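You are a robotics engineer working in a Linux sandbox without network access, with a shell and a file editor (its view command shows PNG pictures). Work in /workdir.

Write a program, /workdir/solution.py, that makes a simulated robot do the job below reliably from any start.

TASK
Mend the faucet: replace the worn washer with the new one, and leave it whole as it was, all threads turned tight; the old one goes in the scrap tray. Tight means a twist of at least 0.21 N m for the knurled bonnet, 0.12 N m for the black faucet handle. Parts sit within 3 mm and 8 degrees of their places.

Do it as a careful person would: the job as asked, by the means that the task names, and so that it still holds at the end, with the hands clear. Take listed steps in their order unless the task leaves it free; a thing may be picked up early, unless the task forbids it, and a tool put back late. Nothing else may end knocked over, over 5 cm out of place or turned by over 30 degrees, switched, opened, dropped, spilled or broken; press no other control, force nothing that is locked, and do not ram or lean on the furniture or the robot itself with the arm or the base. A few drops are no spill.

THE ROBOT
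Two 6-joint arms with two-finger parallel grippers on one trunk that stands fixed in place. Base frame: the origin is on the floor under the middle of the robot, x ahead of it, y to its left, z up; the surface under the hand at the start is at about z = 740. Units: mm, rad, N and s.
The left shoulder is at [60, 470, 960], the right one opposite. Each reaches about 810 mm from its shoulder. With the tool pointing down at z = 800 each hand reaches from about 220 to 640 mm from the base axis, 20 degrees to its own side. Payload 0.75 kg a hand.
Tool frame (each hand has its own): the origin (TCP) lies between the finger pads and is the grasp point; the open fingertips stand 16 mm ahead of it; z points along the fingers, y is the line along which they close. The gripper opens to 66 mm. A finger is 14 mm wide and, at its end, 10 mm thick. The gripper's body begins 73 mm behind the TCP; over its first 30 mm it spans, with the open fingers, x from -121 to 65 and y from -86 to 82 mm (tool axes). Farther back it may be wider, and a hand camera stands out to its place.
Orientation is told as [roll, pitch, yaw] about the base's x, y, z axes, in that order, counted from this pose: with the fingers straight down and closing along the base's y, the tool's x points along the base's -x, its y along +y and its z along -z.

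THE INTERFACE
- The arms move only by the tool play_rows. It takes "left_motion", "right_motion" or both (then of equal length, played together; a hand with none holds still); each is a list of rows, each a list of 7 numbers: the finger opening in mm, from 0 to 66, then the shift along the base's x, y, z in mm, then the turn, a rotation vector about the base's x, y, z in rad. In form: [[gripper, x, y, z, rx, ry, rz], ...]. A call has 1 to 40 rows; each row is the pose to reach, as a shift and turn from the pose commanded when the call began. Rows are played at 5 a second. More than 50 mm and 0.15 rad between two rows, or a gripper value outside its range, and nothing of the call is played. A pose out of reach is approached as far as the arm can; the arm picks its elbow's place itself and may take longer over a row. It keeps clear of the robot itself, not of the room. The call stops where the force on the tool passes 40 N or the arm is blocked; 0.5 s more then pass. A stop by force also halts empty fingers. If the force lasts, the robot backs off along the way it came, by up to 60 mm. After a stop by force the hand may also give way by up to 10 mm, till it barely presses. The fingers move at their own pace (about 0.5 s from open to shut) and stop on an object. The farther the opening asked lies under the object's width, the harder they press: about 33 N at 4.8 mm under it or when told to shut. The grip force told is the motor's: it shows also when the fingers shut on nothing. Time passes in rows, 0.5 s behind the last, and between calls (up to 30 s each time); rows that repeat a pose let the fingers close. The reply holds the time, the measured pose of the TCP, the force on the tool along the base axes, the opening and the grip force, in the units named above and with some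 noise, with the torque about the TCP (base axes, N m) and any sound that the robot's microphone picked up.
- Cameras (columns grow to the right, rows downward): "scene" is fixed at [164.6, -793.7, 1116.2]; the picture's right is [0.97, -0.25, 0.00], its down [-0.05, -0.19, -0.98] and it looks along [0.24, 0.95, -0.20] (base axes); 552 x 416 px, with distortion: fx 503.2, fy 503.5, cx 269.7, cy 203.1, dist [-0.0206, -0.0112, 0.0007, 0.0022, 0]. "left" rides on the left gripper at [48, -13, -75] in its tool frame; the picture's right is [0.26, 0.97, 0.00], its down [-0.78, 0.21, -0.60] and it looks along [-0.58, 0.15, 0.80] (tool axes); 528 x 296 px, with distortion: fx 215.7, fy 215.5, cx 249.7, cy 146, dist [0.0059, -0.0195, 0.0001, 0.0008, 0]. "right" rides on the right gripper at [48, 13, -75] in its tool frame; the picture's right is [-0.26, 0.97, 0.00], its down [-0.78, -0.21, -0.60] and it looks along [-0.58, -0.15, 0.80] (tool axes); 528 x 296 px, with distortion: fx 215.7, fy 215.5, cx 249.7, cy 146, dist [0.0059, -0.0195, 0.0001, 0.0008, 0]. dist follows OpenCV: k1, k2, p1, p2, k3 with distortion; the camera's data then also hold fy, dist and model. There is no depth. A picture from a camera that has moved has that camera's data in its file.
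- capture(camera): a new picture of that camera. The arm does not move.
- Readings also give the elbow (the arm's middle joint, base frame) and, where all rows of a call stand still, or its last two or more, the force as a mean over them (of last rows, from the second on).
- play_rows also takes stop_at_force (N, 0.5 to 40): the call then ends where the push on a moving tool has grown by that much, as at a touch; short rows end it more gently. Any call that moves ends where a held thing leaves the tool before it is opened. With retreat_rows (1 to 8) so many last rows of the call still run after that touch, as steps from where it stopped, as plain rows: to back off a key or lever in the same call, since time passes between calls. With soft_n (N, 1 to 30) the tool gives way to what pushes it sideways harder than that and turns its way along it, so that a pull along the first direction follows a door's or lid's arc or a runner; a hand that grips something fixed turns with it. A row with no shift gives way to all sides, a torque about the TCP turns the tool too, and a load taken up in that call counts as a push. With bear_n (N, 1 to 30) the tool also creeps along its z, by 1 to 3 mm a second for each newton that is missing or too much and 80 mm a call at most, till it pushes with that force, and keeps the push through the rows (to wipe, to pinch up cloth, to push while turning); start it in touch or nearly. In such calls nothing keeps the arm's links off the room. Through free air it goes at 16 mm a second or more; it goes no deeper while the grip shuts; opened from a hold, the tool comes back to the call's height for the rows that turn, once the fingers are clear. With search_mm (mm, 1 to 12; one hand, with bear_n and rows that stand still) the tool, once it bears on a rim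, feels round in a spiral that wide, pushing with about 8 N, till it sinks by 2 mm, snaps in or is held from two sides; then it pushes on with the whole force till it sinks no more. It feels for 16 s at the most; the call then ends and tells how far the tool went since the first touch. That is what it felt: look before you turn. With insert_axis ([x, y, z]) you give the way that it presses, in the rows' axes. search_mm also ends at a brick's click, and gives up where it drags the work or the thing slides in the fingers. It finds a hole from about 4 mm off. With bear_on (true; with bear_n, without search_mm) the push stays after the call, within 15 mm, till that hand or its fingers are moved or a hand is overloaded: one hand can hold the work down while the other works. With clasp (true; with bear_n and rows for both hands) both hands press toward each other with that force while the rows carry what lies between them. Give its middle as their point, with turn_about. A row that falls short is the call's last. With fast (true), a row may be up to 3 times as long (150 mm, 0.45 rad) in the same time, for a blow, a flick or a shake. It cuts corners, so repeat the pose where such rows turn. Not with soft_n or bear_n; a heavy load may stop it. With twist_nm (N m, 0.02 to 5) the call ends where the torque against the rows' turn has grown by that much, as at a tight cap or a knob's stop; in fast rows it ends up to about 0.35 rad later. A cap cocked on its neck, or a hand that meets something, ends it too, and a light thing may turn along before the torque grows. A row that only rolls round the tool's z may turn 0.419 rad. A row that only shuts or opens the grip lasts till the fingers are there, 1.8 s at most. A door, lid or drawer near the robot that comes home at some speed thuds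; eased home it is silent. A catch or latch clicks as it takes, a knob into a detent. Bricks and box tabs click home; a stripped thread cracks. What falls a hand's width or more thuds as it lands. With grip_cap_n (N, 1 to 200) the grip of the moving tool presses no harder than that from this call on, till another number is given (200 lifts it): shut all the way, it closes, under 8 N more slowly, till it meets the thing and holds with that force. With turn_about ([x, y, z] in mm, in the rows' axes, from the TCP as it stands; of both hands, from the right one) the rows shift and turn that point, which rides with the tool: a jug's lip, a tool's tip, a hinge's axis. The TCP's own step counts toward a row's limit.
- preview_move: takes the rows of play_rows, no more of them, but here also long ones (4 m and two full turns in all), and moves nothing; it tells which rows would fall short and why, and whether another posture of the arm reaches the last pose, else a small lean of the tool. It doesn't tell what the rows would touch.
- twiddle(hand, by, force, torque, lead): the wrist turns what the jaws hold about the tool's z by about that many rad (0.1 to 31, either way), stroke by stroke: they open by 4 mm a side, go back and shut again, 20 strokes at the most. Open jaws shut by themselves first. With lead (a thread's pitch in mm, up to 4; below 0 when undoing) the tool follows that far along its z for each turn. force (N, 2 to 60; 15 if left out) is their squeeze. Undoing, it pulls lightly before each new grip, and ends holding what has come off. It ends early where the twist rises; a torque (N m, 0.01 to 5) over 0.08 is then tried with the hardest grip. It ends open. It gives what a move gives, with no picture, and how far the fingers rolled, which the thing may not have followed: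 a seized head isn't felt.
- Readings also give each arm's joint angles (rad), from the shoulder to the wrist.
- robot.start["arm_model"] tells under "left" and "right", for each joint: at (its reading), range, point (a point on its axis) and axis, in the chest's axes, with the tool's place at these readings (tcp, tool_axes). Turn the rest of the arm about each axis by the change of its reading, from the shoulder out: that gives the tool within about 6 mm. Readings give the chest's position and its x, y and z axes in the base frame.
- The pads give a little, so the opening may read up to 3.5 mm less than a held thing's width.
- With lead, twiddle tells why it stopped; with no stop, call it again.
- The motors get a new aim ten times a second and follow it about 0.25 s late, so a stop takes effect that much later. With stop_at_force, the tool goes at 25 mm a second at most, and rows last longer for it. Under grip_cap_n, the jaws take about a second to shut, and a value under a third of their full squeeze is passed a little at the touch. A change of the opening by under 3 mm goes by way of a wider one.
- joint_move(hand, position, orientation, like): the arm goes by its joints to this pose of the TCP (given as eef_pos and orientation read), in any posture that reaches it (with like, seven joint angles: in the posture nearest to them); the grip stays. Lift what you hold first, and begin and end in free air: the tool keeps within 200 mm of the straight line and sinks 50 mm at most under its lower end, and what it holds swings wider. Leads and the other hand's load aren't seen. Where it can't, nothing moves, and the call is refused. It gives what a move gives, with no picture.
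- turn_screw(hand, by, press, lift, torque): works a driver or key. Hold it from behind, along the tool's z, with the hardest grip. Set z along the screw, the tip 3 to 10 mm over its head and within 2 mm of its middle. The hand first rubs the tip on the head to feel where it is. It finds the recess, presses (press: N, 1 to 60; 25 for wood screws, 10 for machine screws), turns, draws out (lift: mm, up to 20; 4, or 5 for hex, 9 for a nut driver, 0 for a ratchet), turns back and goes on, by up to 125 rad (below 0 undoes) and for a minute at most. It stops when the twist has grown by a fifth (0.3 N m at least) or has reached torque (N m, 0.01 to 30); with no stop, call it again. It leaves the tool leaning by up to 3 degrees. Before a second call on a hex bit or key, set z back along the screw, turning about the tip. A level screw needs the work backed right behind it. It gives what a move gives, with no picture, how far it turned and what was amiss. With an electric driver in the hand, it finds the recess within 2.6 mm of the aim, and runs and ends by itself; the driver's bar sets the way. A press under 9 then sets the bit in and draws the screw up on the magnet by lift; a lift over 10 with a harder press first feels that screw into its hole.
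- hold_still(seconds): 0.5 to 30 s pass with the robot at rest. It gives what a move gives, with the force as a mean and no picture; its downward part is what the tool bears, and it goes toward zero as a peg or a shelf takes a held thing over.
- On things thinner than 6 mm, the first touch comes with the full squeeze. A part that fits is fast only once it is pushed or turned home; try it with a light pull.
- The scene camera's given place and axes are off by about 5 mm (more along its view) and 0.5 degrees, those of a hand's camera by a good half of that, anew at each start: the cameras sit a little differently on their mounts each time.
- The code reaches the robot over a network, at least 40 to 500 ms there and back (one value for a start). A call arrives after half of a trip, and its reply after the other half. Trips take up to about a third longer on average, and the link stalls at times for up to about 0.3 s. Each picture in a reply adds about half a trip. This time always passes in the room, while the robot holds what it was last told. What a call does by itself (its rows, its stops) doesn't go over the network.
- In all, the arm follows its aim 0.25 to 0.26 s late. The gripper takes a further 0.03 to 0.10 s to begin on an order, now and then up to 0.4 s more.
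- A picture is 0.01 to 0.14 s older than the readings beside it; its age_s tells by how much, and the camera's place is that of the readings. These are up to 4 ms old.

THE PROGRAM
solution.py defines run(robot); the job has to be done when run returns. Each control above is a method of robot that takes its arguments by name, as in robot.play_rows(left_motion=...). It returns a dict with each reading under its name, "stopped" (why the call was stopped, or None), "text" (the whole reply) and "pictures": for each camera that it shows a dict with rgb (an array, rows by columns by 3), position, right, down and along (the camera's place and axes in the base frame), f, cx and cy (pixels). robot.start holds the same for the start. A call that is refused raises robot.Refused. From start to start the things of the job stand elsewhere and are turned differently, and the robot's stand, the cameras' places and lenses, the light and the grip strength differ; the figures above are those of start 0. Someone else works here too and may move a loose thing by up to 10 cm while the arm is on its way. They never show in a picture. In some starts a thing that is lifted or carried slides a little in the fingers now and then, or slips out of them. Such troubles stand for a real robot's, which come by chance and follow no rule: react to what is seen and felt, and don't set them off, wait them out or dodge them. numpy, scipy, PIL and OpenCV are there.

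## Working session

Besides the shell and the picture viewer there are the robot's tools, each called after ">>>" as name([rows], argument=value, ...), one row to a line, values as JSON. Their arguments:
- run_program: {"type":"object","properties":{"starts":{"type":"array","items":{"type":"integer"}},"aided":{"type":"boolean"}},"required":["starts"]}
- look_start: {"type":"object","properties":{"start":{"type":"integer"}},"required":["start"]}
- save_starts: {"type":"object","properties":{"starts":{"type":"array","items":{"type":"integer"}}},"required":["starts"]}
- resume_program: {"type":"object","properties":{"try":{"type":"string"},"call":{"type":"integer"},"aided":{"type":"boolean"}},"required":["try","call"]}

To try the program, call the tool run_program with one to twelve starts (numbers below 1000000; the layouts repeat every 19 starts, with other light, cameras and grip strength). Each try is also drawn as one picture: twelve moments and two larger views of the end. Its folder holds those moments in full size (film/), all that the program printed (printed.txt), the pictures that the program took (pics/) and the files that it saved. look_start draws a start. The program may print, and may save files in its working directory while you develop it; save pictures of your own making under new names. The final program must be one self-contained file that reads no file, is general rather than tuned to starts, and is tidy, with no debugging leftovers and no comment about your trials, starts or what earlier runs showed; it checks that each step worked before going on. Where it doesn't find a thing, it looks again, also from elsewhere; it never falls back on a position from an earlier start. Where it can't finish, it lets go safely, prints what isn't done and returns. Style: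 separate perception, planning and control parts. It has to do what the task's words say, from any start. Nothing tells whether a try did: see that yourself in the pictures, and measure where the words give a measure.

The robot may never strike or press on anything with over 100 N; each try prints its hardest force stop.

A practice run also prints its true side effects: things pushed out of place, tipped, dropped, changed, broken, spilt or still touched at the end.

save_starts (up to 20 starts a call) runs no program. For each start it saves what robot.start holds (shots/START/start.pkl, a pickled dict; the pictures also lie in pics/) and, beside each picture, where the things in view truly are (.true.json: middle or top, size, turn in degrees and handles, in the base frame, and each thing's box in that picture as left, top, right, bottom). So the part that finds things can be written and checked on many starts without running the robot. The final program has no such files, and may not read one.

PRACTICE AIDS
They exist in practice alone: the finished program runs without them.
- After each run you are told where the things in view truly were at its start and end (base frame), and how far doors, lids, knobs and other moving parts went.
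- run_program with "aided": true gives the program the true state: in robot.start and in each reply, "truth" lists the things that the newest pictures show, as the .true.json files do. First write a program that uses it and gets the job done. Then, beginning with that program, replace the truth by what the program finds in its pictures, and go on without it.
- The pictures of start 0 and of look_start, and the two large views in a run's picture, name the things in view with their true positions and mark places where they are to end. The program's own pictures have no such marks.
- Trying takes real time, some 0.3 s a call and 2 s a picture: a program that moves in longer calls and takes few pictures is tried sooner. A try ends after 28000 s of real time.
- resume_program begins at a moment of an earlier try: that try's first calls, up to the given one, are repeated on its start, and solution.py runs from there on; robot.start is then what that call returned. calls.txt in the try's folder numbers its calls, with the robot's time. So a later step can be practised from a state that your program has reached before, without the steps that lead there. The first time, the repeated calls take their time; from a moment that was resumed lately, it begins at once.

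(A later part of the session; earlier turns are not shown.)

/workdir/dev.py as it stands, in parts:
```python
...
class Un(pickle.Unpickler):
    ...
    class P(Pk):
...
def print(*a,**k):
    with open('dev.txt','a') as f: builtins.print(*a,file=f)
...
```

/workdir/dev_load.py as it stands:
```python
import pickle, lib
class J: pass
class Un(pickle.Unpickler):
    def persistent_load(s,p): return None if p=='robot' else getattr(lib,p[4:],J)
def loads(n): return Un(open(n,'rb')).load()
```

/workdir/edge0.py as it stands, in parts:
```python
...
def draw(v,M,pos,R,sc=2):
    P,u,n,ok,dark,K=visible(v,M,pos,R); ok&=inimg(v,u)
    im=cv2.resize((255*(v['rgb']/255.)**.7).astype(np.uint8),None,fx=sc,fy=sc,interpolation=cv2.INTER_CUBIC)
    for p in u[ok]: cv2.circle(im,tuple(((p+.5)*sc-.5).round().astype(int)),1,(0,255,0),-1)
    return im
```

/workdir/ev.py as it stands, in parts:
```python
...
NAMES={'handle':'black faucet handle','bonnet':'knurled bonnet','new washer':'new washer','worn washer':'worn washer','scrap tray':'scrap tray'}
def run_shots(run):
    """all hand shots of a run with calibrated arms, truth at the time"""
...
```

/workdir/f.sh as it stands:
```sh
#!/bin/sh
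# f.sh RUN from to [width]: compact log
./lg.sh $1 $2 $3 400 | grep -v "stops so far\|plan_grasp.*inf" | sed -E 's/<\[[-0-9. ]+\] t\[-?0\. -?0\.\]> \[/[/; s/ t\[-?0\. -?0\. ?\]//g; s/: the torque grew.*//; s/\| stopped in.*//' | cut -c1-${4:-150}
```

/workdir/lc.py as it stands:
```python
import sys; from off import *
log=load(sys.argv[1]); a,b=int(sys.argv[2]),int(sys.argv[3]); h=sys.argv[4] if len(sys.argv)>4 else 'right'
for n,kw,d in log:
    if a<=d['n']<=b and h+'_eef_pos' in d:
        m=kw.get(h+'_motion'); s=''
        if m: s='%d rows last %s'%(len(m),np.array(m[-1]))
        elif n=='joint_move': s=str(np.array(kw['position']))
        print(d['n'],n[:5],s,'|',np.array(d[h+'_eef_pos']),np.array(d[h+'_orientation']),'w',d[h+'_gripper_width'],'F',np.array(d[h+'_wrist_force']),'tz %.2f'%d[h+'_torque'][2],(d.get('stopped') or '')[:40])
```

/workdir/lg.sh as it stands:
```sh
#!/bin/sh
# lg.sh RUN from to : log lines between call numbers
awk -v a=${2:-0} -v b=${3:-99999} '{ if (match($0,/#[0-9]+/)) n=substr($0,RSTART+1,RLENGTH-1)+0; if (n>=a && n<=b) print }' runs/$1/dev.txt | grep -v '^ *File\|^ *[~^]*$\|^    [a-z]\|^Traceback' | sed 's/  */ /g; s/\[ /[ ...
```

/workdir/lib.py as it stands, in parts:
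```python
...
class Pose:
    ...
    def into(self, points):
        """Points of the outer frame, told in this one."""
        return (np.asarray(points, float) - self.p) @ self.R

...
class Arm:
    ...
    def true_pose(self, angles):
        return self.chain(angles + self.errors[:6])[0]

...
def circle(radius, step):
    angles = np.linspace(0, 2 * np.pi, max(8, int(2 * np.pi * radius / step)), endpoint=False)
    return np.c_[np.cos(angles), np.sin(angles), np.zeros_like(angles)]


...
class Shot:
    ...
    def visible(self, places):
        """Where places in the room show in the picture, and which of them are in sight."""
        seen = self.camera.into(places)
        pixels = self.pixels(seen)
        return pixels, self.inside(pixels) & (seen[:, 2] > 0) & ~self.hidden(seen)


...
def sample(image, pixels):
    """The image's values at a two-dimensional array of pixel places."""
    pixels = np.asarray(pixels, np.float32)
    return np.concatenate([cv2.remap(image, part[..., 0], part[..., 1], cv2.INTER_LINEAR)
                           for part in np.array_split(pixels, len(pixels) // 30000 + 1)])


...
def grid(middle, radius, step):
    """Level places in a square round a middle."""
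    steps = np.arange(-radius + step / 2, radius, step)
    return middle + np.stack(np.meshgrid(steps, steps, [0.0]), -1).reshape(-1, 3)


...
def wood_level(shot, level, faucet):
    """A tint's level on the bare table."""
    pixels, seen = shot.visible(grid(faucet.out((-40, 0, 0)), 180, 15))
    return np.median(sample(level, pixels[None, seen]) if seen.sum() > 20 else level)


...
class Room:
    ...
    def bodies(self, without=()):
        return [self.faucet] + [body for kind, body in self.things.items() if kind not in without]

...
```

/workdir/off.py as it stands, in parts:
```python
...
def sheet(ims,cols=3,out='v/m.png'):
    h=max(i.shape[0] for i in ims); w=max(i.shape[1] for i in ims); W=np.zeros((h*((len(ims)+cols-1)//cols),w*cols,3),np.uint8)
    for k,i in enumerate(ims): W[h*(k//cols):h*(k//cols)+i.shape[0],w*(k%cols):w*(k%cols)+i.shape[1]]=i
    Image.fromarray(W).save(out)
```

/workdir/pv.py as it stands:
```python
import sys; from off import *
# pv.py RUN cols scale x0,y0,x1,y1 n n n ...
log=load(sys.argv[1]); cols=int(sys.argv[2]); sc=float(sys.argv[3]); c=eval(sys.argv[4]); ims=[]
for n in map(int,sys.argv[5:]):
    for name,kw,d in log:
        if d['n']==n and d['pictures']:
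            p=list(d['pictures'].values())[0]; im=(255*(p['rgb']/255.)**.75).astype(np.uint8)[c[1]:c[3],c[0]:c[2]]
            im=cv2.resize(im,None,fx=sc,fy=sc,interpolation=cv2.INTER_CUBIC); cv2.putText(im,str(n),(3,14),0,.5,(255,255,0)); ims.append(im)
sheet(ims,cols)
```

```bash
cd /workdir; cat ev.py; cat > t41.py <<'E'
from ds import *
b,S,off=run_shots('018_start31'); F=b.room.faucet
print('off',off)
ims=[]
for s in S:
    if s.i in (56,102,123,125,127,133):
        place={56:(341.26,-123.85,741.48),102:(401.49,-143.14,741.48),123:(401.49,-143.14,741.48),125:(301.26,-124.32,741.48),127:(361.73,-163.61,741.48),133:(341.26,-123.85,741.48)}[s.i]
        place=np.array(place)
        s.bodies=b.room.bodies()+[s.fingers]+([b.main.load] if s.i>110 else [])
        places = grid(place, 35, 3.0); px,seen=s.visible(places[np.linalg.norm(places - place, axis=1) < 35])
        im=draw(s,[x for x in s.bodies if x.held],2)
        out=[]
        for (tint,limit),c in zip(((redness, 0.09), (greyness, 0.33), (brightness, -0.9)),((255,0,0),(255,255,255),(0,0,255))):
            level = cv2.GaussianBlur(tint(s.smooth), (0, 0), 1.0); w=wood_level(s,level,F.pose)
            v=(sample(level, px[None])[0]-w); odd=(v/limit>1)&seen
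            out.append('%s w%.2f odd%d [%.2f %.2f]'%(tint.__name__,w,odd.sum(),v[seen].min(),v[seen].max()))
            for p in px[odd]: cv2.circle(im,tuple((2*p).astype(int)),1,c,-1)
        print(s.i,seen.sum(),len(seen),out); ims.append(im)
sheet(ims[2:],2)
E
python t41.py
```

```text
from off import *
from dev_load import loads
NAMES={'handle':'black faucet handle','bonnet':'knurled bonnet','new washer':'new washer','worn washer':'worn washer','scrap tray':'scrap tray'}
def run_shots(run):
    """all hand shots of a run with calibrated arms, truth at the time"""
    log=load(run); b=loads(f'runs/{run}/ck_end.pkl'); out=[]; tr={}; last=None; first={}
    for n,kw,d in log:
        if 'left_eef_pos' in d: last=d
        now={t['name']:t for t in d.get('truth') or []}
        tr={**tr,**now}
        for k,t in now.items(): first.setdefault(k,t)
        for h in b.hands:
            if h.side in d['pictures'] and n=='capture' and h in b.calibrated:
                q=h.arm.solve(rd_pose(last,h.side),np.array(last[h.side+'_joint angles'])[Arm.JOINTS])
                s=Shot(d['pictures'][h.side],[],h.arm,q,last[h.side+'_gripper_width']); s.i=d['n']; s.truth=tr; s.now=now; s.squeeze=last[h.side+'_finger_force']; s.run=run; out.append(s)
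    F=b.room.faucet.pose; off=F.p-np.r_[first['knurled bonnet']['centre'][:2],740]
    return b,out,off
off [4.84 6.91 1.48]
56 429 429 ['redness w0.27 odd0 [-0.06 0.05]', 'greyness w-0.72 odd0 [-0.12 0.18]', 'brightness w-1.30 odd0 [-0.20 0.30]']
102 429 429 ['redness w0.28 odd0 [-0.05 0.03]', 'greyness w-0.73 odd0 [-0.12 0.17]', 'brightness w-1.29 odd0 [-0.14 0.31]']
123 385 429 ['redness w0.30 odd28 [-0.12 0.14]', 'greyness w-0.84 odd0 [-0.59 0.29]', 'brightness w-1.51 odd8 [-0.94 0.56]']
125 334 429 ['redness w0.25 odd69 [-0.12 0.16]', 'greyness w-0.64 odd0 [-0.77 0.07]', 'brightness w-1.07 odd101 [-1.58 0.13]']
127 330 429 ['redness w0.27 odd45 [-0.29 0.15]', 'greyness w-0.71 odd22 [-0.71 0.47]', 'brightness w-1.17 odd85 [-1.47 0.30]']
133 325 429 ['redness w0.27 odd50 [-0.10 0.16]', 'greyness w-0.70 odd0 [-0.71 0.18]', 'brightness w-1.22 odd107 [-1.46 0.04]']
```

View /workdir/v/m.png

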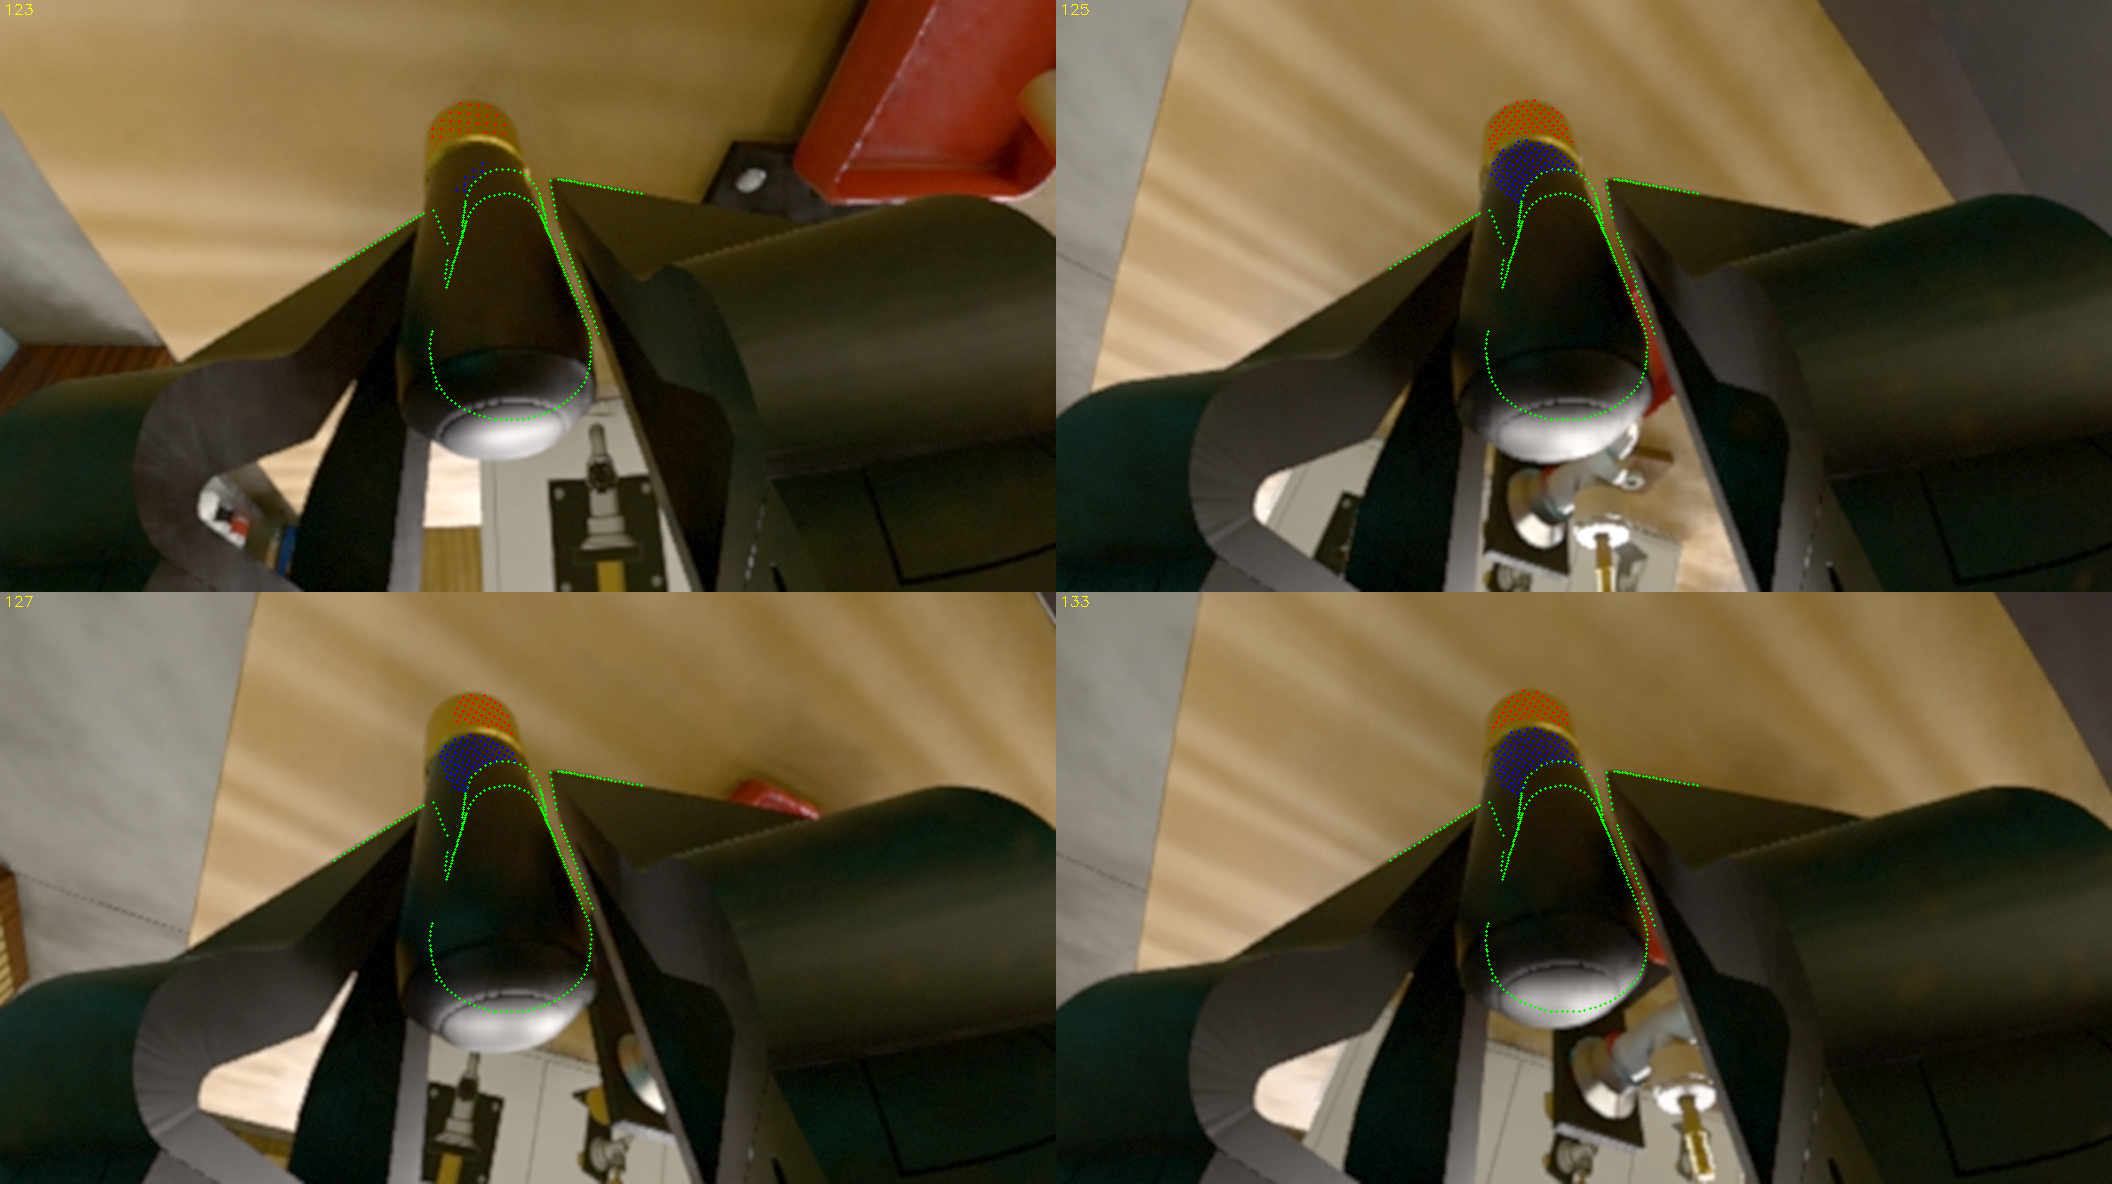

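```bash
cd /workdir; cat > t42.py <<'E'
from ds import *
import sys
run=sys.argv[1]; key=sys.argv[2]
b,S,off=run_shots(run)
for s in S:
    if s.i in map(int,sys.argv[3:]):
        t=s.now.get(NAMES[key]); P=s.arm.true_pose(s.angles)
        print(s.i,'tool',P.p,np.degrees(P.R[:2,2]),'w',s.opening,t and {k:v for k,v in t.items() if k not in('box','name')}, t and P.into(np.array(t['centre'])+off))
E
python t42.py 018_start31 handle 56 119 123 125; python lc.py 018_start31 96 124 | cut -c1-200
```

```text
56 tool [ 313.47 -146.15  888.47] [-0.17 -0.46] w 66.2 {'centre': [400.0, -10.0, 917.0], 'size': [28.0, 28.0, 74.0], 'yaw': -90.0, 'tilt': 0, 'foot_top_z': [880.0, 954.0]} [-168.51   18.17  -31.43]
119 tool [400.51  -3.83 944.4 ] [1.68 3.12] w 26.4 {'centre': [400.0, -9.0, 947.0], 'size': [28.0, 28.0, 74.0], 'yaw': 44.0, 'tilt': 18, 'foot_top_z': [907.0, 986.0]} [ 4.77  0.91 -3.85]
123 tool [ 400.76 -141.91  815.91] [9.95 4.65] w 26.2 {'centre': [387.0, -152.0, 817.0], 'size': [28.0, 28.0, 74.0], 'yaw': -149.0, 'tilt': 2, 'foot_top_z': [780.0, 854.0]} [ 8.81  0.26 -4.32]
125 tool [ 276.19 -144.87  894.14] [0.27 0.37] w 26.2 {'centre': [267.0, -157.0, 897.0], 'size': [28.0, 28.0, 74.0], 'yaw': -114.0, 'tilt': 11, 'foot_top_z': [858.0, 936.0]} [ 6.73  0.63 -4.39]
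96 play_ 2 rows last [0. 0. 0. 0. 0. 0. 0.] | [407.1 -15.6 922. ] [ 0.03 -0.06 -1.81] w 26.1 F [ 1.8  0.2 -1. ] tz -0.01 
97 play_ 19 rows last [ 0.    0.    0.    0.   -0.13  0.23  5.49] | [408.6 -15.4 923.7] [ 0.06 -0.02 -2.61] w 26.1 F [-5.3 -6.6 -3. ] tz -0.01 
98 play_ 2 rows last [40.1  0.   0.   0.   0.   0.   0. ] | [408.4 -15.7 923.7] [ 0.06 -0.02 -2.6 ] w 40.5 F [-3.8 -6.5 -1.3] tz 0.02 
99 play_ 7 rows last [40.1   0.    0.    0.    0.07 -0.12 -2.75] | [407.  -16.7 917.6] [-0.04  0.05  0.94] w 40.5 F [-0.6 -0.8 -3.3] tz -0.02 
100 play_ 8 rows last [ 40.1  -31.72 -46.01  11.85   0.    -0.     0.02] | [373.  -63.2 927.9] [-0.04  0.07  0.95] w 40.5 F [ 0.1  1.5 -4.9] tz -0.04 
101 play_ 15 rows last [  40.1    -1.17 -109.44  -41.64    0.01   -0.01   -0.24] | [ 371.1 -172.3  893.2] [-0.05  0.03  0.72] w 40.5 F [ 3.   3.  -3.2] tz 0.01 
103 play_ 2 rows last [46.4  0.   0.   0.   0.   0.   0. ] | [ 371.2 -172.3  893.4] [-0.05  0.03  0.72] w 46.1 F [ 4.2  4.4 -2.7] tz 0.03 
104 play_ 15 rows last [ 46.4    0.76 111.39  39.56  -0.01   0.     0.16] | [372.4 -59.5 934. ] [-0.05  0.03  0.87] w 46.1 F [-10.2 -13.1  -3.5] tz -0.03 
105 play_ 8 rows last [ 46.4   32.74  43.29 -15.31   0.01  -0.01  -0.01] | [409.  -15.9 920. ] [-0.05  0.01  0.86] w 46.1 F [1.2 1.7 2.1] tz -0.03 
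106 play_ 4 rows last [46.4  -1.61  0.65 -2.95 -0.01  0.03  0.01] | [406.  -15.5 913.2] [-0.04  0.05  0.87] w 46.1 F [1.5 1.3 2.2] tz 0.01 
107 play_ 7 rows last [46.4   0.    0.    0.    0.04 -0.11 -2.69] | [405.8 -15.2 913. ] [ 0.01 -0.06 -1.82] w 46.1 F [ 8.7 10.8  2.2] tz 0.04 
108 play_ 4 rows last [46.4   0.21  0.14  0.6   0.   -0.   -0.  ] | [405.7 -15.2 912.7] [ 0.01 -0.06 -1.82] w 46.1 F [-0.3  0.2 -0.6] tz -0.01 
109 play_ 4 rows last [46.4   0.19  0.06  0.67  0.   -0.   -0.  ] | [405.4 -15.6 911. ] [ 0.01 -0.06 -1.82] w 46.1 F [ 8.2 11.7  1.5] tz 0.00 
110 play_ 4 rows last [46.4  -0.08 -0.27 -0.48 -0.   -0.   -0.  ] | [405.6 -15.2 911.2] [ 0.01 -0.06 -1.82] w 46.1 F [ 9.5 12.4  3.1] tz 0.00 
111 play_ 4 rows last [46.4  -0.01 -0.04  0.72 -0.   -0.   -0.  ] | [405.5 -15.3 911.3] [ 0.01 -0.06 -1.82] w 46.1 F [ 7.9 10.5  1.8] tz 0.00 
112 play_ 4 rows last [46.4   0.16 -0.12  0.76  0.    0.   -0.  ] | [405.5 -15.6 912. ] [ 0.01 -0.06 -1.82] w 46.1 F [7.1 9.8 1.2] tz -0.02 
113 play_ 4 rows last [46.4   0.02 -0.12  0.32  0.   -0.    0.  ] | [406.2 -16.  912.8] [ 0.02 -0.06 -1.82] w 46.1 F [-0.1  0.2 -0.7] tz 0.02 
114 play_ 2 rows last [0. 0. 0. 0. 0. 0. 0.] | [406.3 -15.9 913. ] [ 0.02 -0.06 -1.82] w 26.3 F [-1.8 -2.1 -0.4] tz 0.00 
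115 play_ 19 rows last [ 0.    0.    0.    0.   -0.1   0.21  5.5 ] | [406.7 -14.4 916.9] [ 0.05 -0.02 -2.62] w 26.2 F [3.9 5.2 0.7] tz 0.00 
116 play_ 6 rows last [ 0.    0.49  1.16 11.15  0.   -0.01 -0.01] | [407.5 -12.4 920.5] [ 0.05 -0.02 -2.62] w 26.6 F [11.9 16.3 -0.2] tz -0.03 
117 play_ 6 rows last [ 0.   -0.18 -0.07  5.99  0.    0.   -0.  ] | [406.3 -13.8 924.9] [ 0.06 -0.03 -2.62] w 25.8 F [ 2.2  3.9 -2.8] tz 0.03 
118 play_ 6 rows last [ 0.   -1.79 -2.11  8.29  0.04 -0.03  0.01] | [401.7 -16.2 942. ] [ 0.03  0.03 -2.61] w 26.4 F [-13.  -17.7  -4.5] tz 0.03 
120 play_ 8 rows last [  0.   -35.43 -44.51  15.69  -0.     0.     0.02] | [369.2 -62.4 952.9] [ 0.04  0.02 -2.6 ] w 26.2 F [-2.8 -4.7 -5.1] tz 0.02 
121 play_ 22 rows last [   0.     34.03  -61.82 -106.09    0.29    0.     -2.45] | [ 399.5 -124.8  846.3] [-0.13 -0.05  1.22] w 26.2 F [10.5 12.2 -4.8] tz -0.07 
122 play_ 11 rows last [  0.    -1.   -27.45 -36.71   0.17   0.01  -0.87] | [ 398.  -153.6  813.4] [-0.03 -0.17  0.33] w 26.2 F [ 8.   8.2 -3.6] tz -0.04 
124 play_ 9 rows last [   0.   -123.82   -6.84   74.86   -0.15    0.16    0.58] | [ 276.8 -158.   892.5] [-0.05  0.04  0.93] w 26.2 F [ 2.   4.4 -2. ] tz 0.05 
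```

```bash
cd /workdir; python t42.py 018_start24 "new washer" 371 379 381 385 395 397; ./f.sh 018_start24 392 400 170 | head -20; python pv.py 018_start24 3 3 160,40,360,200 371 379 381 385 395
```

```text
371 tool [319.33 -71.88 808.01] [  9.33 -14.34] w 42.6 {'centre': [330.0, -78.0, 756.0], 'size': [20.0, 19.0, 8.0], 'yaw': -109.0, 'tilt': 0, 'foot_top_z': [752.0, 760.0]} [-1.64  0.01 51.76]
379 tool [328.69 -79.22 809.34] [ 10.04 -13.87] w 19.1 {'centre': [333.0, -78.0, 794.0], 'size': [20.0, 19.0, 8.0], 'yaw': -106.0, 'tilt': 0, 'foot_top_z': [790.0, 798.0]} [ 0.11  1.57 13.87]
381 tool [ 363.08 -149.3   945.76] [-11.37 -12.24] w 19.1 {'centre': [363.0, -147.0, 930.0], 'size': [20.0, 19.0, 8.0], 'yaw': 176.0, 'tilt': 0, 'foot_top_z': [926.0, 935.0]} [ 0.38  0.13 14.37]
385 tool [ 398.88 -112.28  914.32] [-11.92 -12.79] w 19.1 {'centre': [398.0, -111.0, 899.0], 'size': [20.0, 19.0, 8.0], 'yaw': 176.0, 'tilt': 0, 'foot_top_z': [895.0, 903.0]} [ 1.54  0.   14.35]
 #392 settle [8. 0.8 1.5 1.3 1.3 1.7 1.4 0.7] stretch -7
 #392 !! sink the right hand does not reach [402. -111. 912.]
 #392 !! put_on the right hand does not reach [402. -111. 912.]
Trouble: the right hand does not reach [402. -111. 912.].
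#392 back_off()
 #392 leave_stem()
 #394 spot_held(new washer <[1.8 0.6 10.1] t[29.1 -0.3]>) -> held<[2. 1. 9.4] t[29.5 -0.4]> sup 0.61
#395 lay_aside(right)
 #395 free_place(new washer right)
 #395 !! free_place there is no free place for the new washer
 #395 !! lay_aside there is no free place for the new washer
Trouble: there is no free place for the new washer.
#395 back_off()
#395 lay_aside(right)
 #395 free_place(new washer right)
 #395 !! free_place there is no free place for the new washer
 #395 !! lay_aside there is no free place for the new washer
Trouble: there is no free place for the new washer.
#395 back_off()
#395 lay_aside(right)
```

View /workdir/v/m.png

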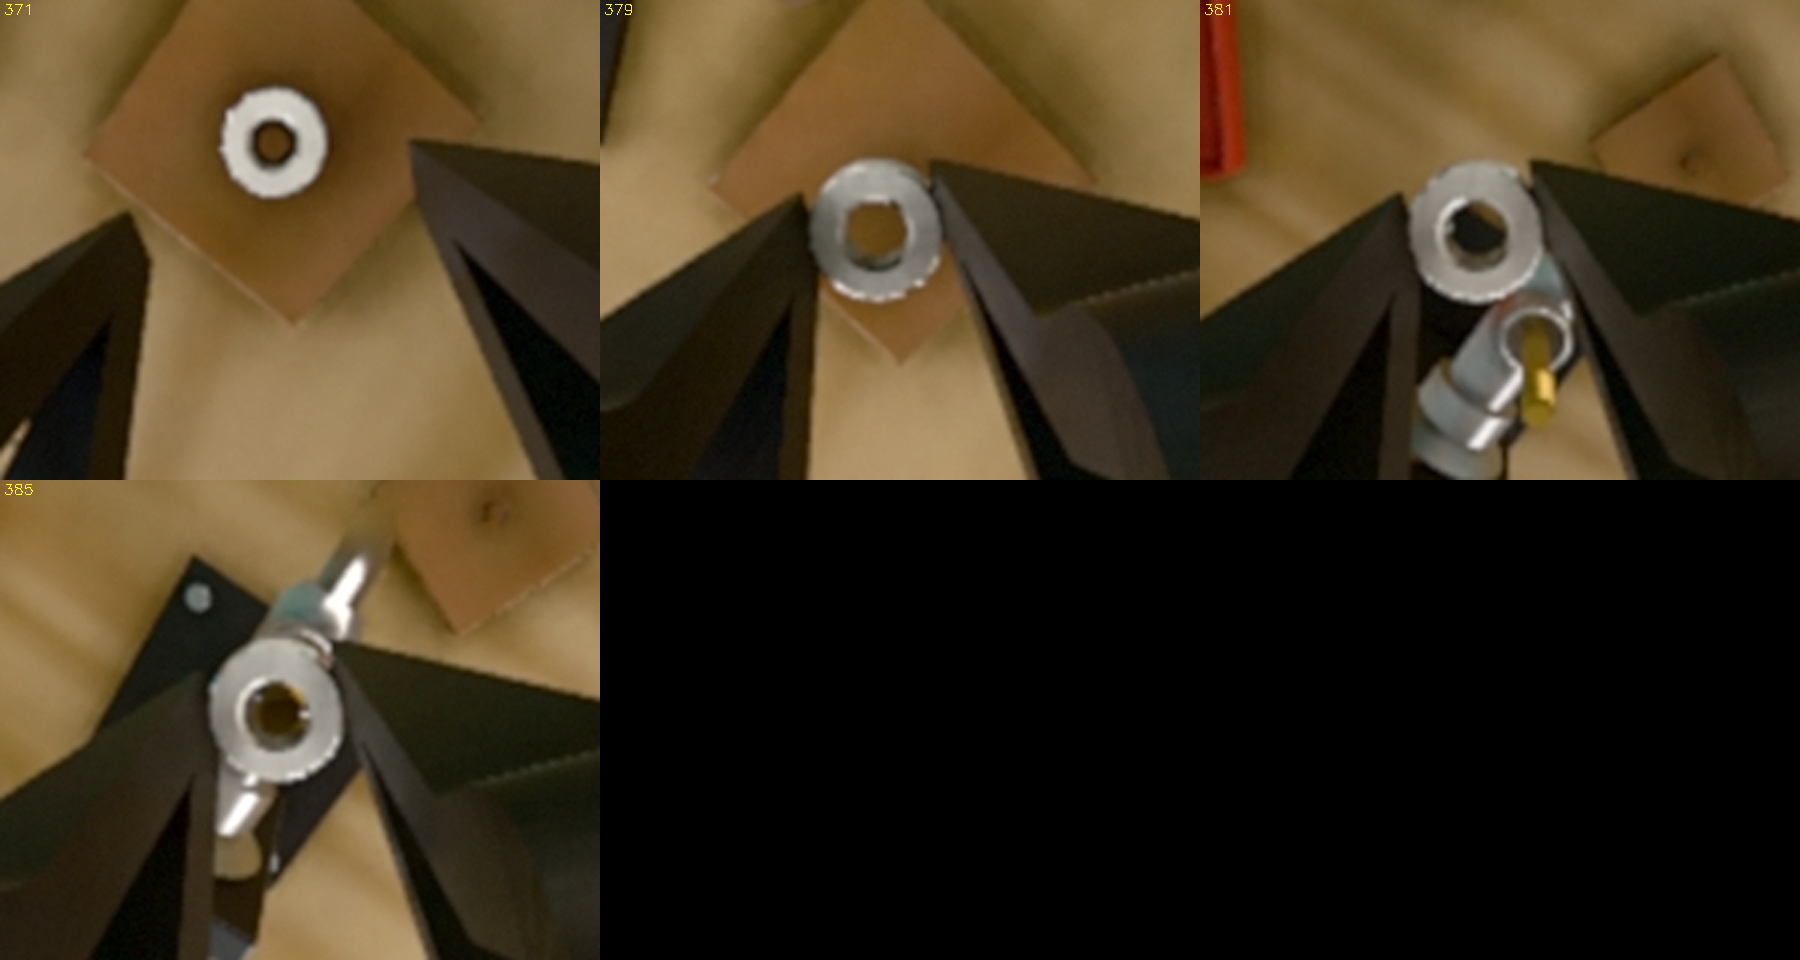

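```bash
cd /workdir; grep -n "Trouble\|CK" runs/018_start20/dev.txt | head -20; ./f.sh 018_start20 440 560 170 | head -70
```

```text
3:CK find_faucet 25
7:CK find_scrap tray 31
11:CK find_new washer 37
36:CK remove_handle 90
59:Trouble: the bonnet has slipped out of the fingers.
62:CK remove_bonnet 131
129:CK drill 327
145:CK scrap_worn washer 351
164:CK install_new washer 395
365:Trouble: the bonnet does not go onto the stem.
449:Trouble: the left hand has been stopped on its way.
611:Trouble: the left hand has been stopped on its way.
640:Trouble: the place for the bonnet is no longer free.
647:Trouble: there is no free place for the bonnet.
653:Trouble: there is no free place for the bonnet.
655:CK install_bonnet 1410
660:Trouble: there is no free place for the bonnet.
666:Trouble: there is no free place for the bonnet.
672:Trouble: there is no free place for the bonnet.
678:Trouble: there is no free place for the bonnet.
 #445 settle [2.8 1.7 1.3 1.2 1.3 0.9 0.7] stretch -51
 #454 sink(left <[385.3 32.7 866.2] t[1.5 -2.6]> 5) -> 15.85 at<[385.8 32.5 882.3] t[1.9 -3. ]> w27.6 f33 F[1.5, -0.8, -1.3]
 #455 jiggle(left <[385.3 32.7 877.1] t[1.5 -2.6]>) -> None at<[385.8 32.1 882. ] t[1.8 -3.2]> w27.6 f33 F[-0.6, 0.8, 0.9]
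 #458 sink(left <[385.3 32.7 866.2] t[1.5 -2.6]> 5) -> 15.77 at<[385.6 32.3 882.1] t[1.7 -2.9]> w27.6 f34 F[3.1, -3.6, -1.6]
 #459 jiggle(left <[385.3 32.7 877. ] t[1.5 -2.6]>) -> None at<[386. 32.7 882.8] t[1.9 -3. ]> w27.6 f33 F[-9.2, 13.3, -1.8]
 #462 sink(left <[385.3 32.7 866.2] t[1.5 -2.6]> 5) -> 15.59 at<[386. 31.6 882. ] t[1.7 -3. ]> w27.6 f33 F[-2.5, 3.8, -0.9]
 #463 jiggle(left <[385.3 32.7 876.8] t[1.5 -2.6]>) -> None at<[385.5 32.3 882.5] t[2. -3.1]> w27.6 f33 F[0.5, -0.6, 0.4]
 #465 sink(left <[385.3 32.7 866.2] t[1.5 -2.6]> 5) -> 16.37 at<[385.8 32.4 882.8] t[1.6 -2.8]> w27.6 f33 F[-2.8, 5.2, -2.6]
 #467 spot_held(bonnet <[0.3 0.5 10.5] t[-3. -0.4]>) -> held<[0.2 0.5 10.6] t[-3.1 -0.3]> sup 0.45
 #475 sink(left <[386.8 32.7 866.3] t[1.6 -2.6]> 5) -> 17.28 at<[386.1 33. 884.1] t[1.6 -2.7]> w27.6 f33 F[-3.6, 3.1, -2.7]
 #476 jiggle(left <[386.8 32.7 878.6] t[1.6 -2.6]>) -> None at<[386.3 33.2 884. ] t[1.8 -2.9]> w27.6 f33 F[-8.0, 11.1, -2.0]
 #479 sink(left <[386.8 32.7 866.3] t[1.6 -2.6]> 5) -> 15.51 at<[386.8 32.5 882.2] t[1.9 -2.8]> w27.6 f33 F[-3.3, 3.2, -3.0]
 #480 jiggle(left <[386.8 32.7 876.8] t[1.6 -2.6]>) -> None at<[386.7 32.6 882.8] t[1.9 -3. ]> w27.6 f33 F[-8.5, 11.3, -1.4]
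 #483 sink(left <[386.8 32.7 866.3] t[1.6 -2.6]> 5) -> 15.53 at<[387.1 32.2 882.2] t[1.9 -3. ]> w27.6 f33 F[3.1, -3.7, -1.1]
 #484 jiggle(left <[386.8 32.7 876.9] t[1.6 -2.6]>) -> None at<[386.9 32.2 882.2] t[1.9 -3.3]> w27.6 f33 F[-2.4, 4.3, -0.8]
 #487 sink(left <[386.8 32.7 866.3] t[1.6 -2.6]> 5) -> 15.73 at<[387.2 31.9 882.3] t[1.8 -2.9]> w27.6 f33 F[-2.6, 4.3, -1.9]
 #489 spot_held(bonnet <[0.2 0.5 10.6] t[-3.1 -0.3]>) -> held<[0.2 0.4 10.6] t[-4. -0.5]> sup 0.45
 #497 settle [1.9 1.5 1.1 1.2 1.3 1.1 1.2 2.1 0.6] stretch -55
 #508 sink(left <[386.3 34.1 866.3] t[2. -3.5]> 5) -> 15.51 at<[385.9 33.4 882.1] t[2.3 -3.7]> w27.6 f33 F[6.7, -8.8, -1.0]
 #509 jiggle(left <[386.3 34.1 876.8] t[2. -3.5]>) -> None at<[386.5 33.5 882.1] t[2.4 -3.9]> w27.6 f32 F[3.5, -4.9, 2.1]
 #511 sink(left <[386.3 34.1 866.3] t[2. -3.5]> 5) -> 15.92 at<[386.2 33.5 882.8] t[2.3 -3.9]> w27.6 f33 F[2.2, -2.8, -0.9]
 #512 jiggle(left <[386.3 34.1 877.2] t[2. -3.5]>) -> None at<[386.1 33.6 882.4] t[2.5 -4. ]> w27.6 f33 F[-6.4, 8.2, -2.0]
 #515 sink(left <[386.3 34.1 866.3] t[2. -3.5]> 5) -> 15.74 at<[386.1 33.5 882.3] t[2.1 -3.9]> w27.6 f33 F[3.7, -6.3, -0.4]
 #516 jiggle(left <[386.3 34.1 877. ] t[2. -3.5]>) -> None at<[386. 33.5 882.3] t[2.5 -4. ]> w27.6 f33 F[-7.3, 9.1, -1.5]
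 #519 sink(left <[386.3 34.1 866.3] t[2. -3.5]> 5) -> 15.81 at<[386.1 33.4 882.3] t[2.2 -3.7]> w27.6 f33 F[-2.0, 3.1, -3.0]
 #521 spot_held(bonnet <[0.2 0.4 10.6] t[-4. -0.5]>) -> held<[0.4 0.4 10.4] t[-4.3 -0.7]> sup 0.45
 #534 sink(left <[385.4 34.4 866.1] t[2.1 -3.9]> 5) -> 15.86 at<[386.4 32.8 882.2] t[2.3 -4.1]> w27.6 f33 F[-4.2, 6.9, -1.8]
 #535 jiggle(left <[385.4 34.4 876.9] t[2.1 -3.9]>) -> None at<[385.7 33.4 882.5] t[2.6 -4.3]> w27.6 f33 F[-1.7, 3.0, -0.1]
 #538 sink(left <[385.4 34.4 866.1] t[2.1 -3.9]> 5) -> 16.02 at<[385.7 33.4 882.2] t[2.6 -4.2]> w27.6 f33 F[5.0, -6.6, 2.0]
 #539 jiggle(left <[385.4 34.4 877.1] t[2.1 -3.9]>) -> None at<[385.5 33.6 882.4] t[2.8 -4.4]> w27.6 f33 F[-0.3, -1.1, 1.5]
 #541 sink(left <[385.4 34.4 866.1] t[2.1 -3.9]> 5) -> 16.51 at<[385.8 33.5 882.6] t[2.7 -4.3]> w27.6 f33 F[7.3, -9.0, 0.2]
 #542 jiggle(left <[385.4 34.4 877.6] t[2.1 -3.9]>) -> None at<[385.7 33.5 883.2] t[2.4 -4.3]> w27.6 f32 F[3.4, -4.7, 2.3]
 #545 sink(left <[385.4 34.4 866.1] t[2.1 -3.9]> 5) -> 16.03 at<[385.8 33.4 882.3] t[2.5 -4.2]> w27.6 f33 F[10.3, -12.4, 2.0]
 #547 spot_held(bonnet <[0.4 0.4 10.4] t[-4.3 -0.7]>) -> held<[0.4 0.4 10.3] t[-3.8 -0.5]> sup 0.45
 #557 settle [1.5 1.4 1.5 1.6 1.1 1.2 1.3 1.6 1.7 1.6] stretch -55
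```

```bash
cd /workdir; ./f.sh 018_start20 0 25 170 | head -5; ./f.sh 018_start20 90 135 170 | head -40; ./f.sh 018_start20 395 436 170; python t42.py 018_start20 bonnet 402 404 406 412 414 418 420 467 489
```

```text
#4 calibrate(left)
#25 calibrate -> None [385.82 32.71 741.14] [-0.22 -0.4 0.67 3.49 1.26 1.73] [3.44 -3.06 -4.13] sup 0.73
CK find_faucet 25
#90 lay_aside(left)
CK remove_handle 90
#90 free_place(bonnet left)
 #92 is_bare([386.53 282.75 741.14] 35 0.70) -> True 
#92 free_place -> [386.53 282.75 741.14] 
#92 take_off(bonnet)
 #99 grip_on_stem(bonnet 104.00 -2.75) -> True at<[385.2 32.6 863.1] t[0.3 -0. ]> w28.3 f33 F[2.8, -4.1, 1.0]
 #100 roll 5.50 went 5.49 dz 0.5 twist 0.09 
 #102 comes_free() -> False at<[385.8 33.2 863.7] t[0.3 -0.1]> w28.3 f33 F[9.3, -14.0, 3.8]
 #107 grip_on_stem(bonnet 105.14 -2.75) -> True at<[385.8 32.7 863.5] t[0.2 -0.4]> w28.0 f33 F[2.1, -3.2, 0.5]
 #108 roll 5.50 went 5.49 dz 0.7 twist 0.06 
 #110 comes_free() -> False at<[386. 32.9 864.3] t[0.2 -0.1]> w27.9 f33 F[1.2, -2.2, 1.1]
 #113 grip_on_stem(bonnet 106.28 -2.75) -> True at<[385.8 32.4 862.7] t[0.3 -0.2]> w28.5 f33 F[1.4, -2.6, -0.2]
 #114 roll 5.50 went 5.48 dz 1.0 twist 0.05 
 #117 comes_free() -> False at<[386. 32.9 864.9] t[0.1 -0. ]> w28.5 f33 F[-0.4, 1.6, 0.4]
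 #120 grip_on_stem(bonnet 107.42 -2.75) -> True at<[386. 32.4 865.1] t[0.3 -0.1]> w27.9 f33 F[2.2, -3.2, 1.0]
 #121 roll 5.50 went 5.50 dz 0.5 twist 0.01 
 #123 comes_free() -> True at<[386. 32.6 878. ] t[0.1 0.1]> w27.8 f33 F[-5.9, 8.3, -2.7]
 #123 leave_stem()
 #125 spot_held(bonnet <[0. 0. 7.2]>) -> held<[0.6 0.3 22.6] t[-4.4 0.4]> sup 0.57
 #127 spot_held(bonnet <[0.6 0.3 22.6] t[-4.4 0.4]>) -> held<[0.5 0.5 24.5] t[0.1 -0.2]> sup 0.57
#128 set_down(left [386.53 282.75 741.14])
-- 129 play_rows {} stopped= stopped in row 22 (left hand): the held thing left the tool; the commanded pose is now the measured one 
 #130 !! set_down the bonnet has slipped out of the fingers
Trouble: the bonnet has slipped out of the fingers.
#130 back_off()
#131 lay_aside(left)
CK remove_bonnet 131
#131 take_off(worn washer)
 #395 height_over_seat(new washer <[385.8 32.7 741.1]>) -> 0.41 sup 0.69
#395 is_seated -> True 
CK install_new washer 395
#395 lay_aside(left)
#395 fetch(bonnet)
 #395 find(bonnet)
 #397 spot(bonnet [396.36 230.71 750.89] 130) -> None score 0.30
 #399 spot(bonnet [396.36 230.71 750.89] 130) -> body<[401.6 186.8 751.1]> score 0.99
 #399 pick(left bonnet)
 #400 grasp lean 0.00
 #402 spot(bonnet [401.57 186.77 751.15] 45) -> body<[402.2 188. 749.4]> score 0.99
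 #405 sink(left <[402.2 188. 758.1]>) -> 0.17 at<[403.9 187.9 758.3] t[0.4 -0.1]> w52.4 f0 F[2.5, -3.9, 0.3]
 #408 spot_held(bonnet <[1.6 0. 8.9] t[-0.5 0. ]>) -> held<[-5. 0.5 14.5] t[2.3 0.1]> sup 0.45
#408 put_on()
 #408 plan_insertion(bonnet held<[-5. 0.5 14.5] t[2.3 0.1]>) -> -0.93 
 #410 spot_held(bonnet <[-5. 0.5 14.5] t[2.3 0.1]>) -> held<[-3.2 0.5 16.7] t[-8.9 0.3]> sup 0.45
 #414 spot_held(bonnet <[-3.2 0.5 16.7] t[-8.9 0.3]>) -> held<[0. 0.5 7.9] t[-2.8 -0.5]> sup 0.45
 #425 sink(left <[385.2 32.7 863.6] t[1.3 -2.5]> 5) -> 18.36 at<[386.3 32.8 882.1] t[1.8 -3.1]> w27.6 f33 F[7.0, -9.8, 2.9]
 #426 jiggle(left <[385.2 32.7 877. ] t[1.3 -2.5]>) -> None at<[386. 32.7 882.2] t[1.8 -3.1]> w27.6 f33 F[0.7, -0.4, 3.8]
 #429 sink(left <[385.2 32.7 863.6] t[1.3 -2.5]> 5) -> 18.16 at<[386.2 31.6 882. ] t[1.9 -3.1]> w27.6 f33 F[5.2, -8.0, 1.9]
 #430 jiggle(left <[385.2 32.7 876.8] t[1.3 -2.5]>) -> None at<[385.6 32.3 882.1] t[1.8 -3.2]> w27.6 f33 F[0.2, 0.3, 4.4]
 #433 sink(left <[385.2 32.7 863.6] t[1.3 -2.5]> 5) -> 18.20 at<[386.2 31.5 881.9] t[1.8 -3.1]> w27.6 f33 F[9.1, -12.8, 4.2]
 #434 jiggle(left <[385.2 32.7 876.8] t[1.3 -2.5]>) -> None at<[386.1 31.9 882.1] t[1.7 -3.2]> w27.6 f33 F[0.2, -0.2, 3.9]
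402 tool [402.44 186.39 798.94] [0.23 0.27] w 52.4 {'centre': [414.0, 195.0, 750.0], 'size': [30.0, 30.0, 20.0], 'yaw': 7.0, 'tilt': 180, 'foot_top_z': [740.0, 760.0]} [ 2.85 -0.98 47.8 ]
414 tool [383.91  36.65 913.97] [ 5.61 -6.9 ] w 27.6 {'centre': [397.0, 44.0, 905.0], 'size': [30.0, 30.0, 20.0], 'yaw': -7.0, 'tilt': 172, 'foot_top_z': [892.0, 918.0]} [ 1.9  -0.89  7.62]
467 tool [386.06  33.35 906.46] [ 1.57 -2.59] w 27.6 {'centre': [399.0, 42.0, 895.0], 'size': [30.0, 30.0, 20.0], 'yaw': -7.0, 'tilt': 178, 'foot_top_z': [884.0, 905.0]} [ 2.37 -0.14 10.21]
489 tool [386.07  33.56 903.49] [ 1.49 -2.64] w 27.6 {'centre': [399.0, 42.0, 892.0], 'size': [30.0, 30.0, 20.0], 'yaw': -7.0, 'tilt': 178, 'foot_top_z': [881.0, 902.0]} [ 2.21 -0.25 10.25]
```

```bash
cd /workdir; python lc.py 018_start20 117 131 left | cut -c1-220; python t42.py 018_start20 bonnet 92 125 127 ; python pv.py 018_start20 3 2.5 140,20,380,220 125 127 399 402 408 414; grep -c . runs/018_start*/dev.txt; grep "spot_held" runs/018_start{19,35,27,21,25,22,28,32,36,24,31}/dev.txt | python -c "
import sys,re,numpy as np
for l in sys.stdin:
    m=re.findall(r'\[([-0-9. ]+)\]',l)
    if len(m)<4: print('NONE',l.strip()[5:150]); continue
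    a,ta,b,tb=[np.array(x.split(),float) for x in m[:4]]
    if np.linalg.norm(a-b)>2.5 or abs(ta[0]-tb[0])>4: print(re.sub(' +',' ',l.strip())[5:160])
"
```

```text
117 play_ 4 rows last [  0.    -0.29   0.27 -12.86   0.01   0.01   0.  ] | [397.9  33.1 865. ] [-0.07  0.    1.79] w 28.5 F [-0.4  1.6  0.4] tz -0.02 
118 play_ 2 rows last [42.3  0.   0.   0.   0.   0.   0. ] | [397.8  32.9 865. ] [-0.07  0.    1.79] w 42.3 F [-0.3  0.3 -0.6] tz 0.00 
119 play_ 14 rows last [42.3   0.    0.    0.    0.45 -0.05 -5.47] | [397.8  33.3 865.1] [-0.04  0.05  2.6 ] w 42.3 F [ 2.5 -2.2 -0.1] tz 0.01 
120 play_ 2 rows last [0. 0. 0. 0. 0. 0. 0.] | [397.9  32.5 865.3] [-0.05  0.05  2.58] w 27.9 F [ 2.2 -3.2  1. ] tz 0.02 
121 play_ 19 rows last [ 0.    0.    0.    0.   -0.46  0.05  5.48] | [398.4  32.9 865.8] [-0.07  0.    1.8 ] w 27.8 F [ 7.5 -9.6  3. ] tz 0.01 
122 play_ 6 rows last [ 0.    0.62 -0.18  8.74 -0.   -0.   -0.  ] | [397.5  32.9 867.4] [-0.07  0.    1.8 ] w 27.9 F [ 11.8 -16.3  -1.4] tz 0.04 
123 play_ 7 rows last [ 0.   -0.06  0.15  6.01  0.   -0.    0.  ] | [398.   32.8 878.2] [-0.07  0.    1.8 ] w 27.8 F [-5.9  8.3 -2.7] tz -0.03 
124 play_ 13 rows last [ 0.   -1.12  1.16 53.57  0.    0.    0.01] | [397.7  33.8 931.4] [-0.07 -0.    1.81] w 24.5 F [-4.8  6.9 -4.2] tz 0.01 
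126 play_ 7 rows last [ 0.   -0.27  0.41 16.44 -0.    0.    0.  ] | [397.6  32.3 949.2] [-0.07  0.    1.81] w 24.5 F [ 2.  -3.   1.3] tz 0.02 
128 play_ 8 rows last [  0.   -32.81  42.87  12.6   -0.    -0.    -0.01] | [365.1  75.5 958.4] [-0.07  0.    1.8 ] w 24.5 F [ 3.9 -6.1 -1.7] tz -0.06 
129 play_ 29 rows last [   0.     37.31  206.28 -148.33    0.19    0.     -2.39] | [407.8 234.  846.3] [ 0.02 -0.05 -0.07] w 0.0 F [-6.9  4.2 -0.6] tz 0.06 stopped in row 22 (left hand): the held 
130 joint [411.9  230.45 858.19] | [407.4 233.3 846.9] [ 0.02 -0.05 -0.07] w 0.0 F [-1.7  2.2 -3.7] tz -0.02 
131 play_ 2 rows last [42.3  0.   0.   0.   0.   0.   0. ] | [407.7 232.7 847.1] [ 0.02 -0.05 -0.07] w 41.8 F [ 0.6 -0.7 -3.8] tz -0.03 
92 tool [357.26 291.44 885.49] [-0.47  0.27] w 50.5 {'centre': [400.0, 40.0, 854.0], 'size': [30.0, 30.0, 20.0], 'yaw': -90.0, 'tilt': 0, 'foot_top_z': [844.0, 864.0]} [-154.04 -210.04   28.92]
125 tool [385.67  33.22 931.19] [-0.01  0.18] w 24.5 {'centre': [399.0, 40.0, 907.0], 'size': [30.0, 30.0, 20.0], 'yaw': 107.0, 'tilt': 1, 'foot_top_z': [897.0, 917.0]} [ 0.33  0.97 23.05]
127 tool [385.62  31.64 948.95] [0.21 0.  ] w 24.5 {'centre': [399.0, 39.0, 924.0], 'size': [30.0, 30.0, 20.0], 'yaw': 107.0, 'tilt': 1, 'foot_top_z': [914.0, 934.0]} [-0.3   0.84 23.81]
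runs/018_start19/dev.txt:272
runs/018_start20/dev.txt:694
runs/018_start21/dev.txt:243
runs/018_start22/dev.txt:236
runs/018_start24/dev.txt:228
runs/018_start25/dev.txt:246
runs/018_start27/dev.txt:259
runs/018_start28/dev.txt:257
runs/018_start31/dev.txt:176
runs/018_start32/dev.txt:267
runs/018_start35/dev.txt:268
runs/018_start36/dev.txt:230
018_start19/dev.txt: #198 spot_held(worn washer <[-0. 0. 13.] t[0.2 0. ]>) -> held<[-0.6 -0.4 16.3] t[-0.5 0.1]> sup 0.69
018_start19/dev.txt: #429 spot_held(new washer <[ 2.4 0. 12.8] t[-0.5 0. ]>) -> held<[ 0.4 0. 11.1] t[-3.3 -0.2]> sup 0.49
018_start35/dev.txt: #145 spot_held(worn washer <[-0.1 0. 13. ] t[0.3 0. ]>) -> held<[ 0.4 -0. 9.8] t[-0.7 0.2]> sup 0.38
018_start35/dev.txt: #151 spot_held(worn washer <[-0.2 -0.1 10.7] t[-0.6 0.3]>) -> held<[-1.7 -0.6 14. ] t[0.1 0.4]> sup 0.38
018_start35/dev.txt: #205 spot_held(worn washer <[ 0.4 0. 12.1] t[-0.5 0.3]>) -> held<[-1. -0.3 14.8] t[0.9 0.2]> sup 0.38
018_start21/dev.txt: #442 spot_held(bonnet <[ 0.3 0. 11. ] t[0. 0.]>) -> held<[ 1.2 -0.1 8.3] t[ 1.4 -0.2]> sup 0.44
018_start25/dev.txt: #409 spot_held(new washer <[ 3.2 0. 12.8] t[-23. 0.]>) -> held<[-0.2 -0.6 15.5] t[-23.7 -0. ]> sup 0.34
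018_start22/dev.txt: #379 spot_held(new washer <[ 5.7 0. 12.5] t[-28.7 0. ]>) -> held<[ 1.4 -0.3 14.5] t[-29.1 -0.1]> sup 0.38
018_start28/dev.txt: #267 spot_held(worn washer <[ 0. 0. 13.] t[-0. 0.]>) -> held<[-0.7 -0.1 10.1] t[0.5 0.1]> sup 0.84
018_start28/dev.txt: #385 spot_held(new washer <[ 3. 0. 11.9] t[-17.5 0. ]>) -> held<[-1.1 0.3 14.2] t[-18.2 0.1]> sup 0.46
018_start32/dev.txt: #471 spot_held(bonnet <[0.4 0. 9.2] t[-0.1 0. ]>) -> held<[ 1.5 -0.2 6.8] t[ 0.8 -0.4]> sup 0.59
018_start36/dev.txt: #81 spot_held(handle <[ 0.3 -0. -34.7] t[ 0.6 -0.1]>) -> held<[ 0.4 0.1 -37.6] t[0.5 0.1]> sup 0.59
018_start24/dev.txt: #385 spot_held(new washer <[ 0.8 -0.1 12.1] t[17.3 -0.3]>) -> held<[ 1.8 0.6 10.1] t[29.1 -0.3]> sup 0.61
018_start31/dev.txt: #119 spot_held(handle <[ -0.1 0. -33. ] t[-0.2 0. ]>) -> held<[ -6.7 0.2 -33.5] t[-10.8 0.8]> sup 0.61
018_start31/dev.txt: #123 spot_held(handle <[ -6.7 0.2 -33.5] t[-10.8 0.8]>) -> held<[ -4.2 0.3 -22.2] t[4. 1.4]> sup 0.61
```

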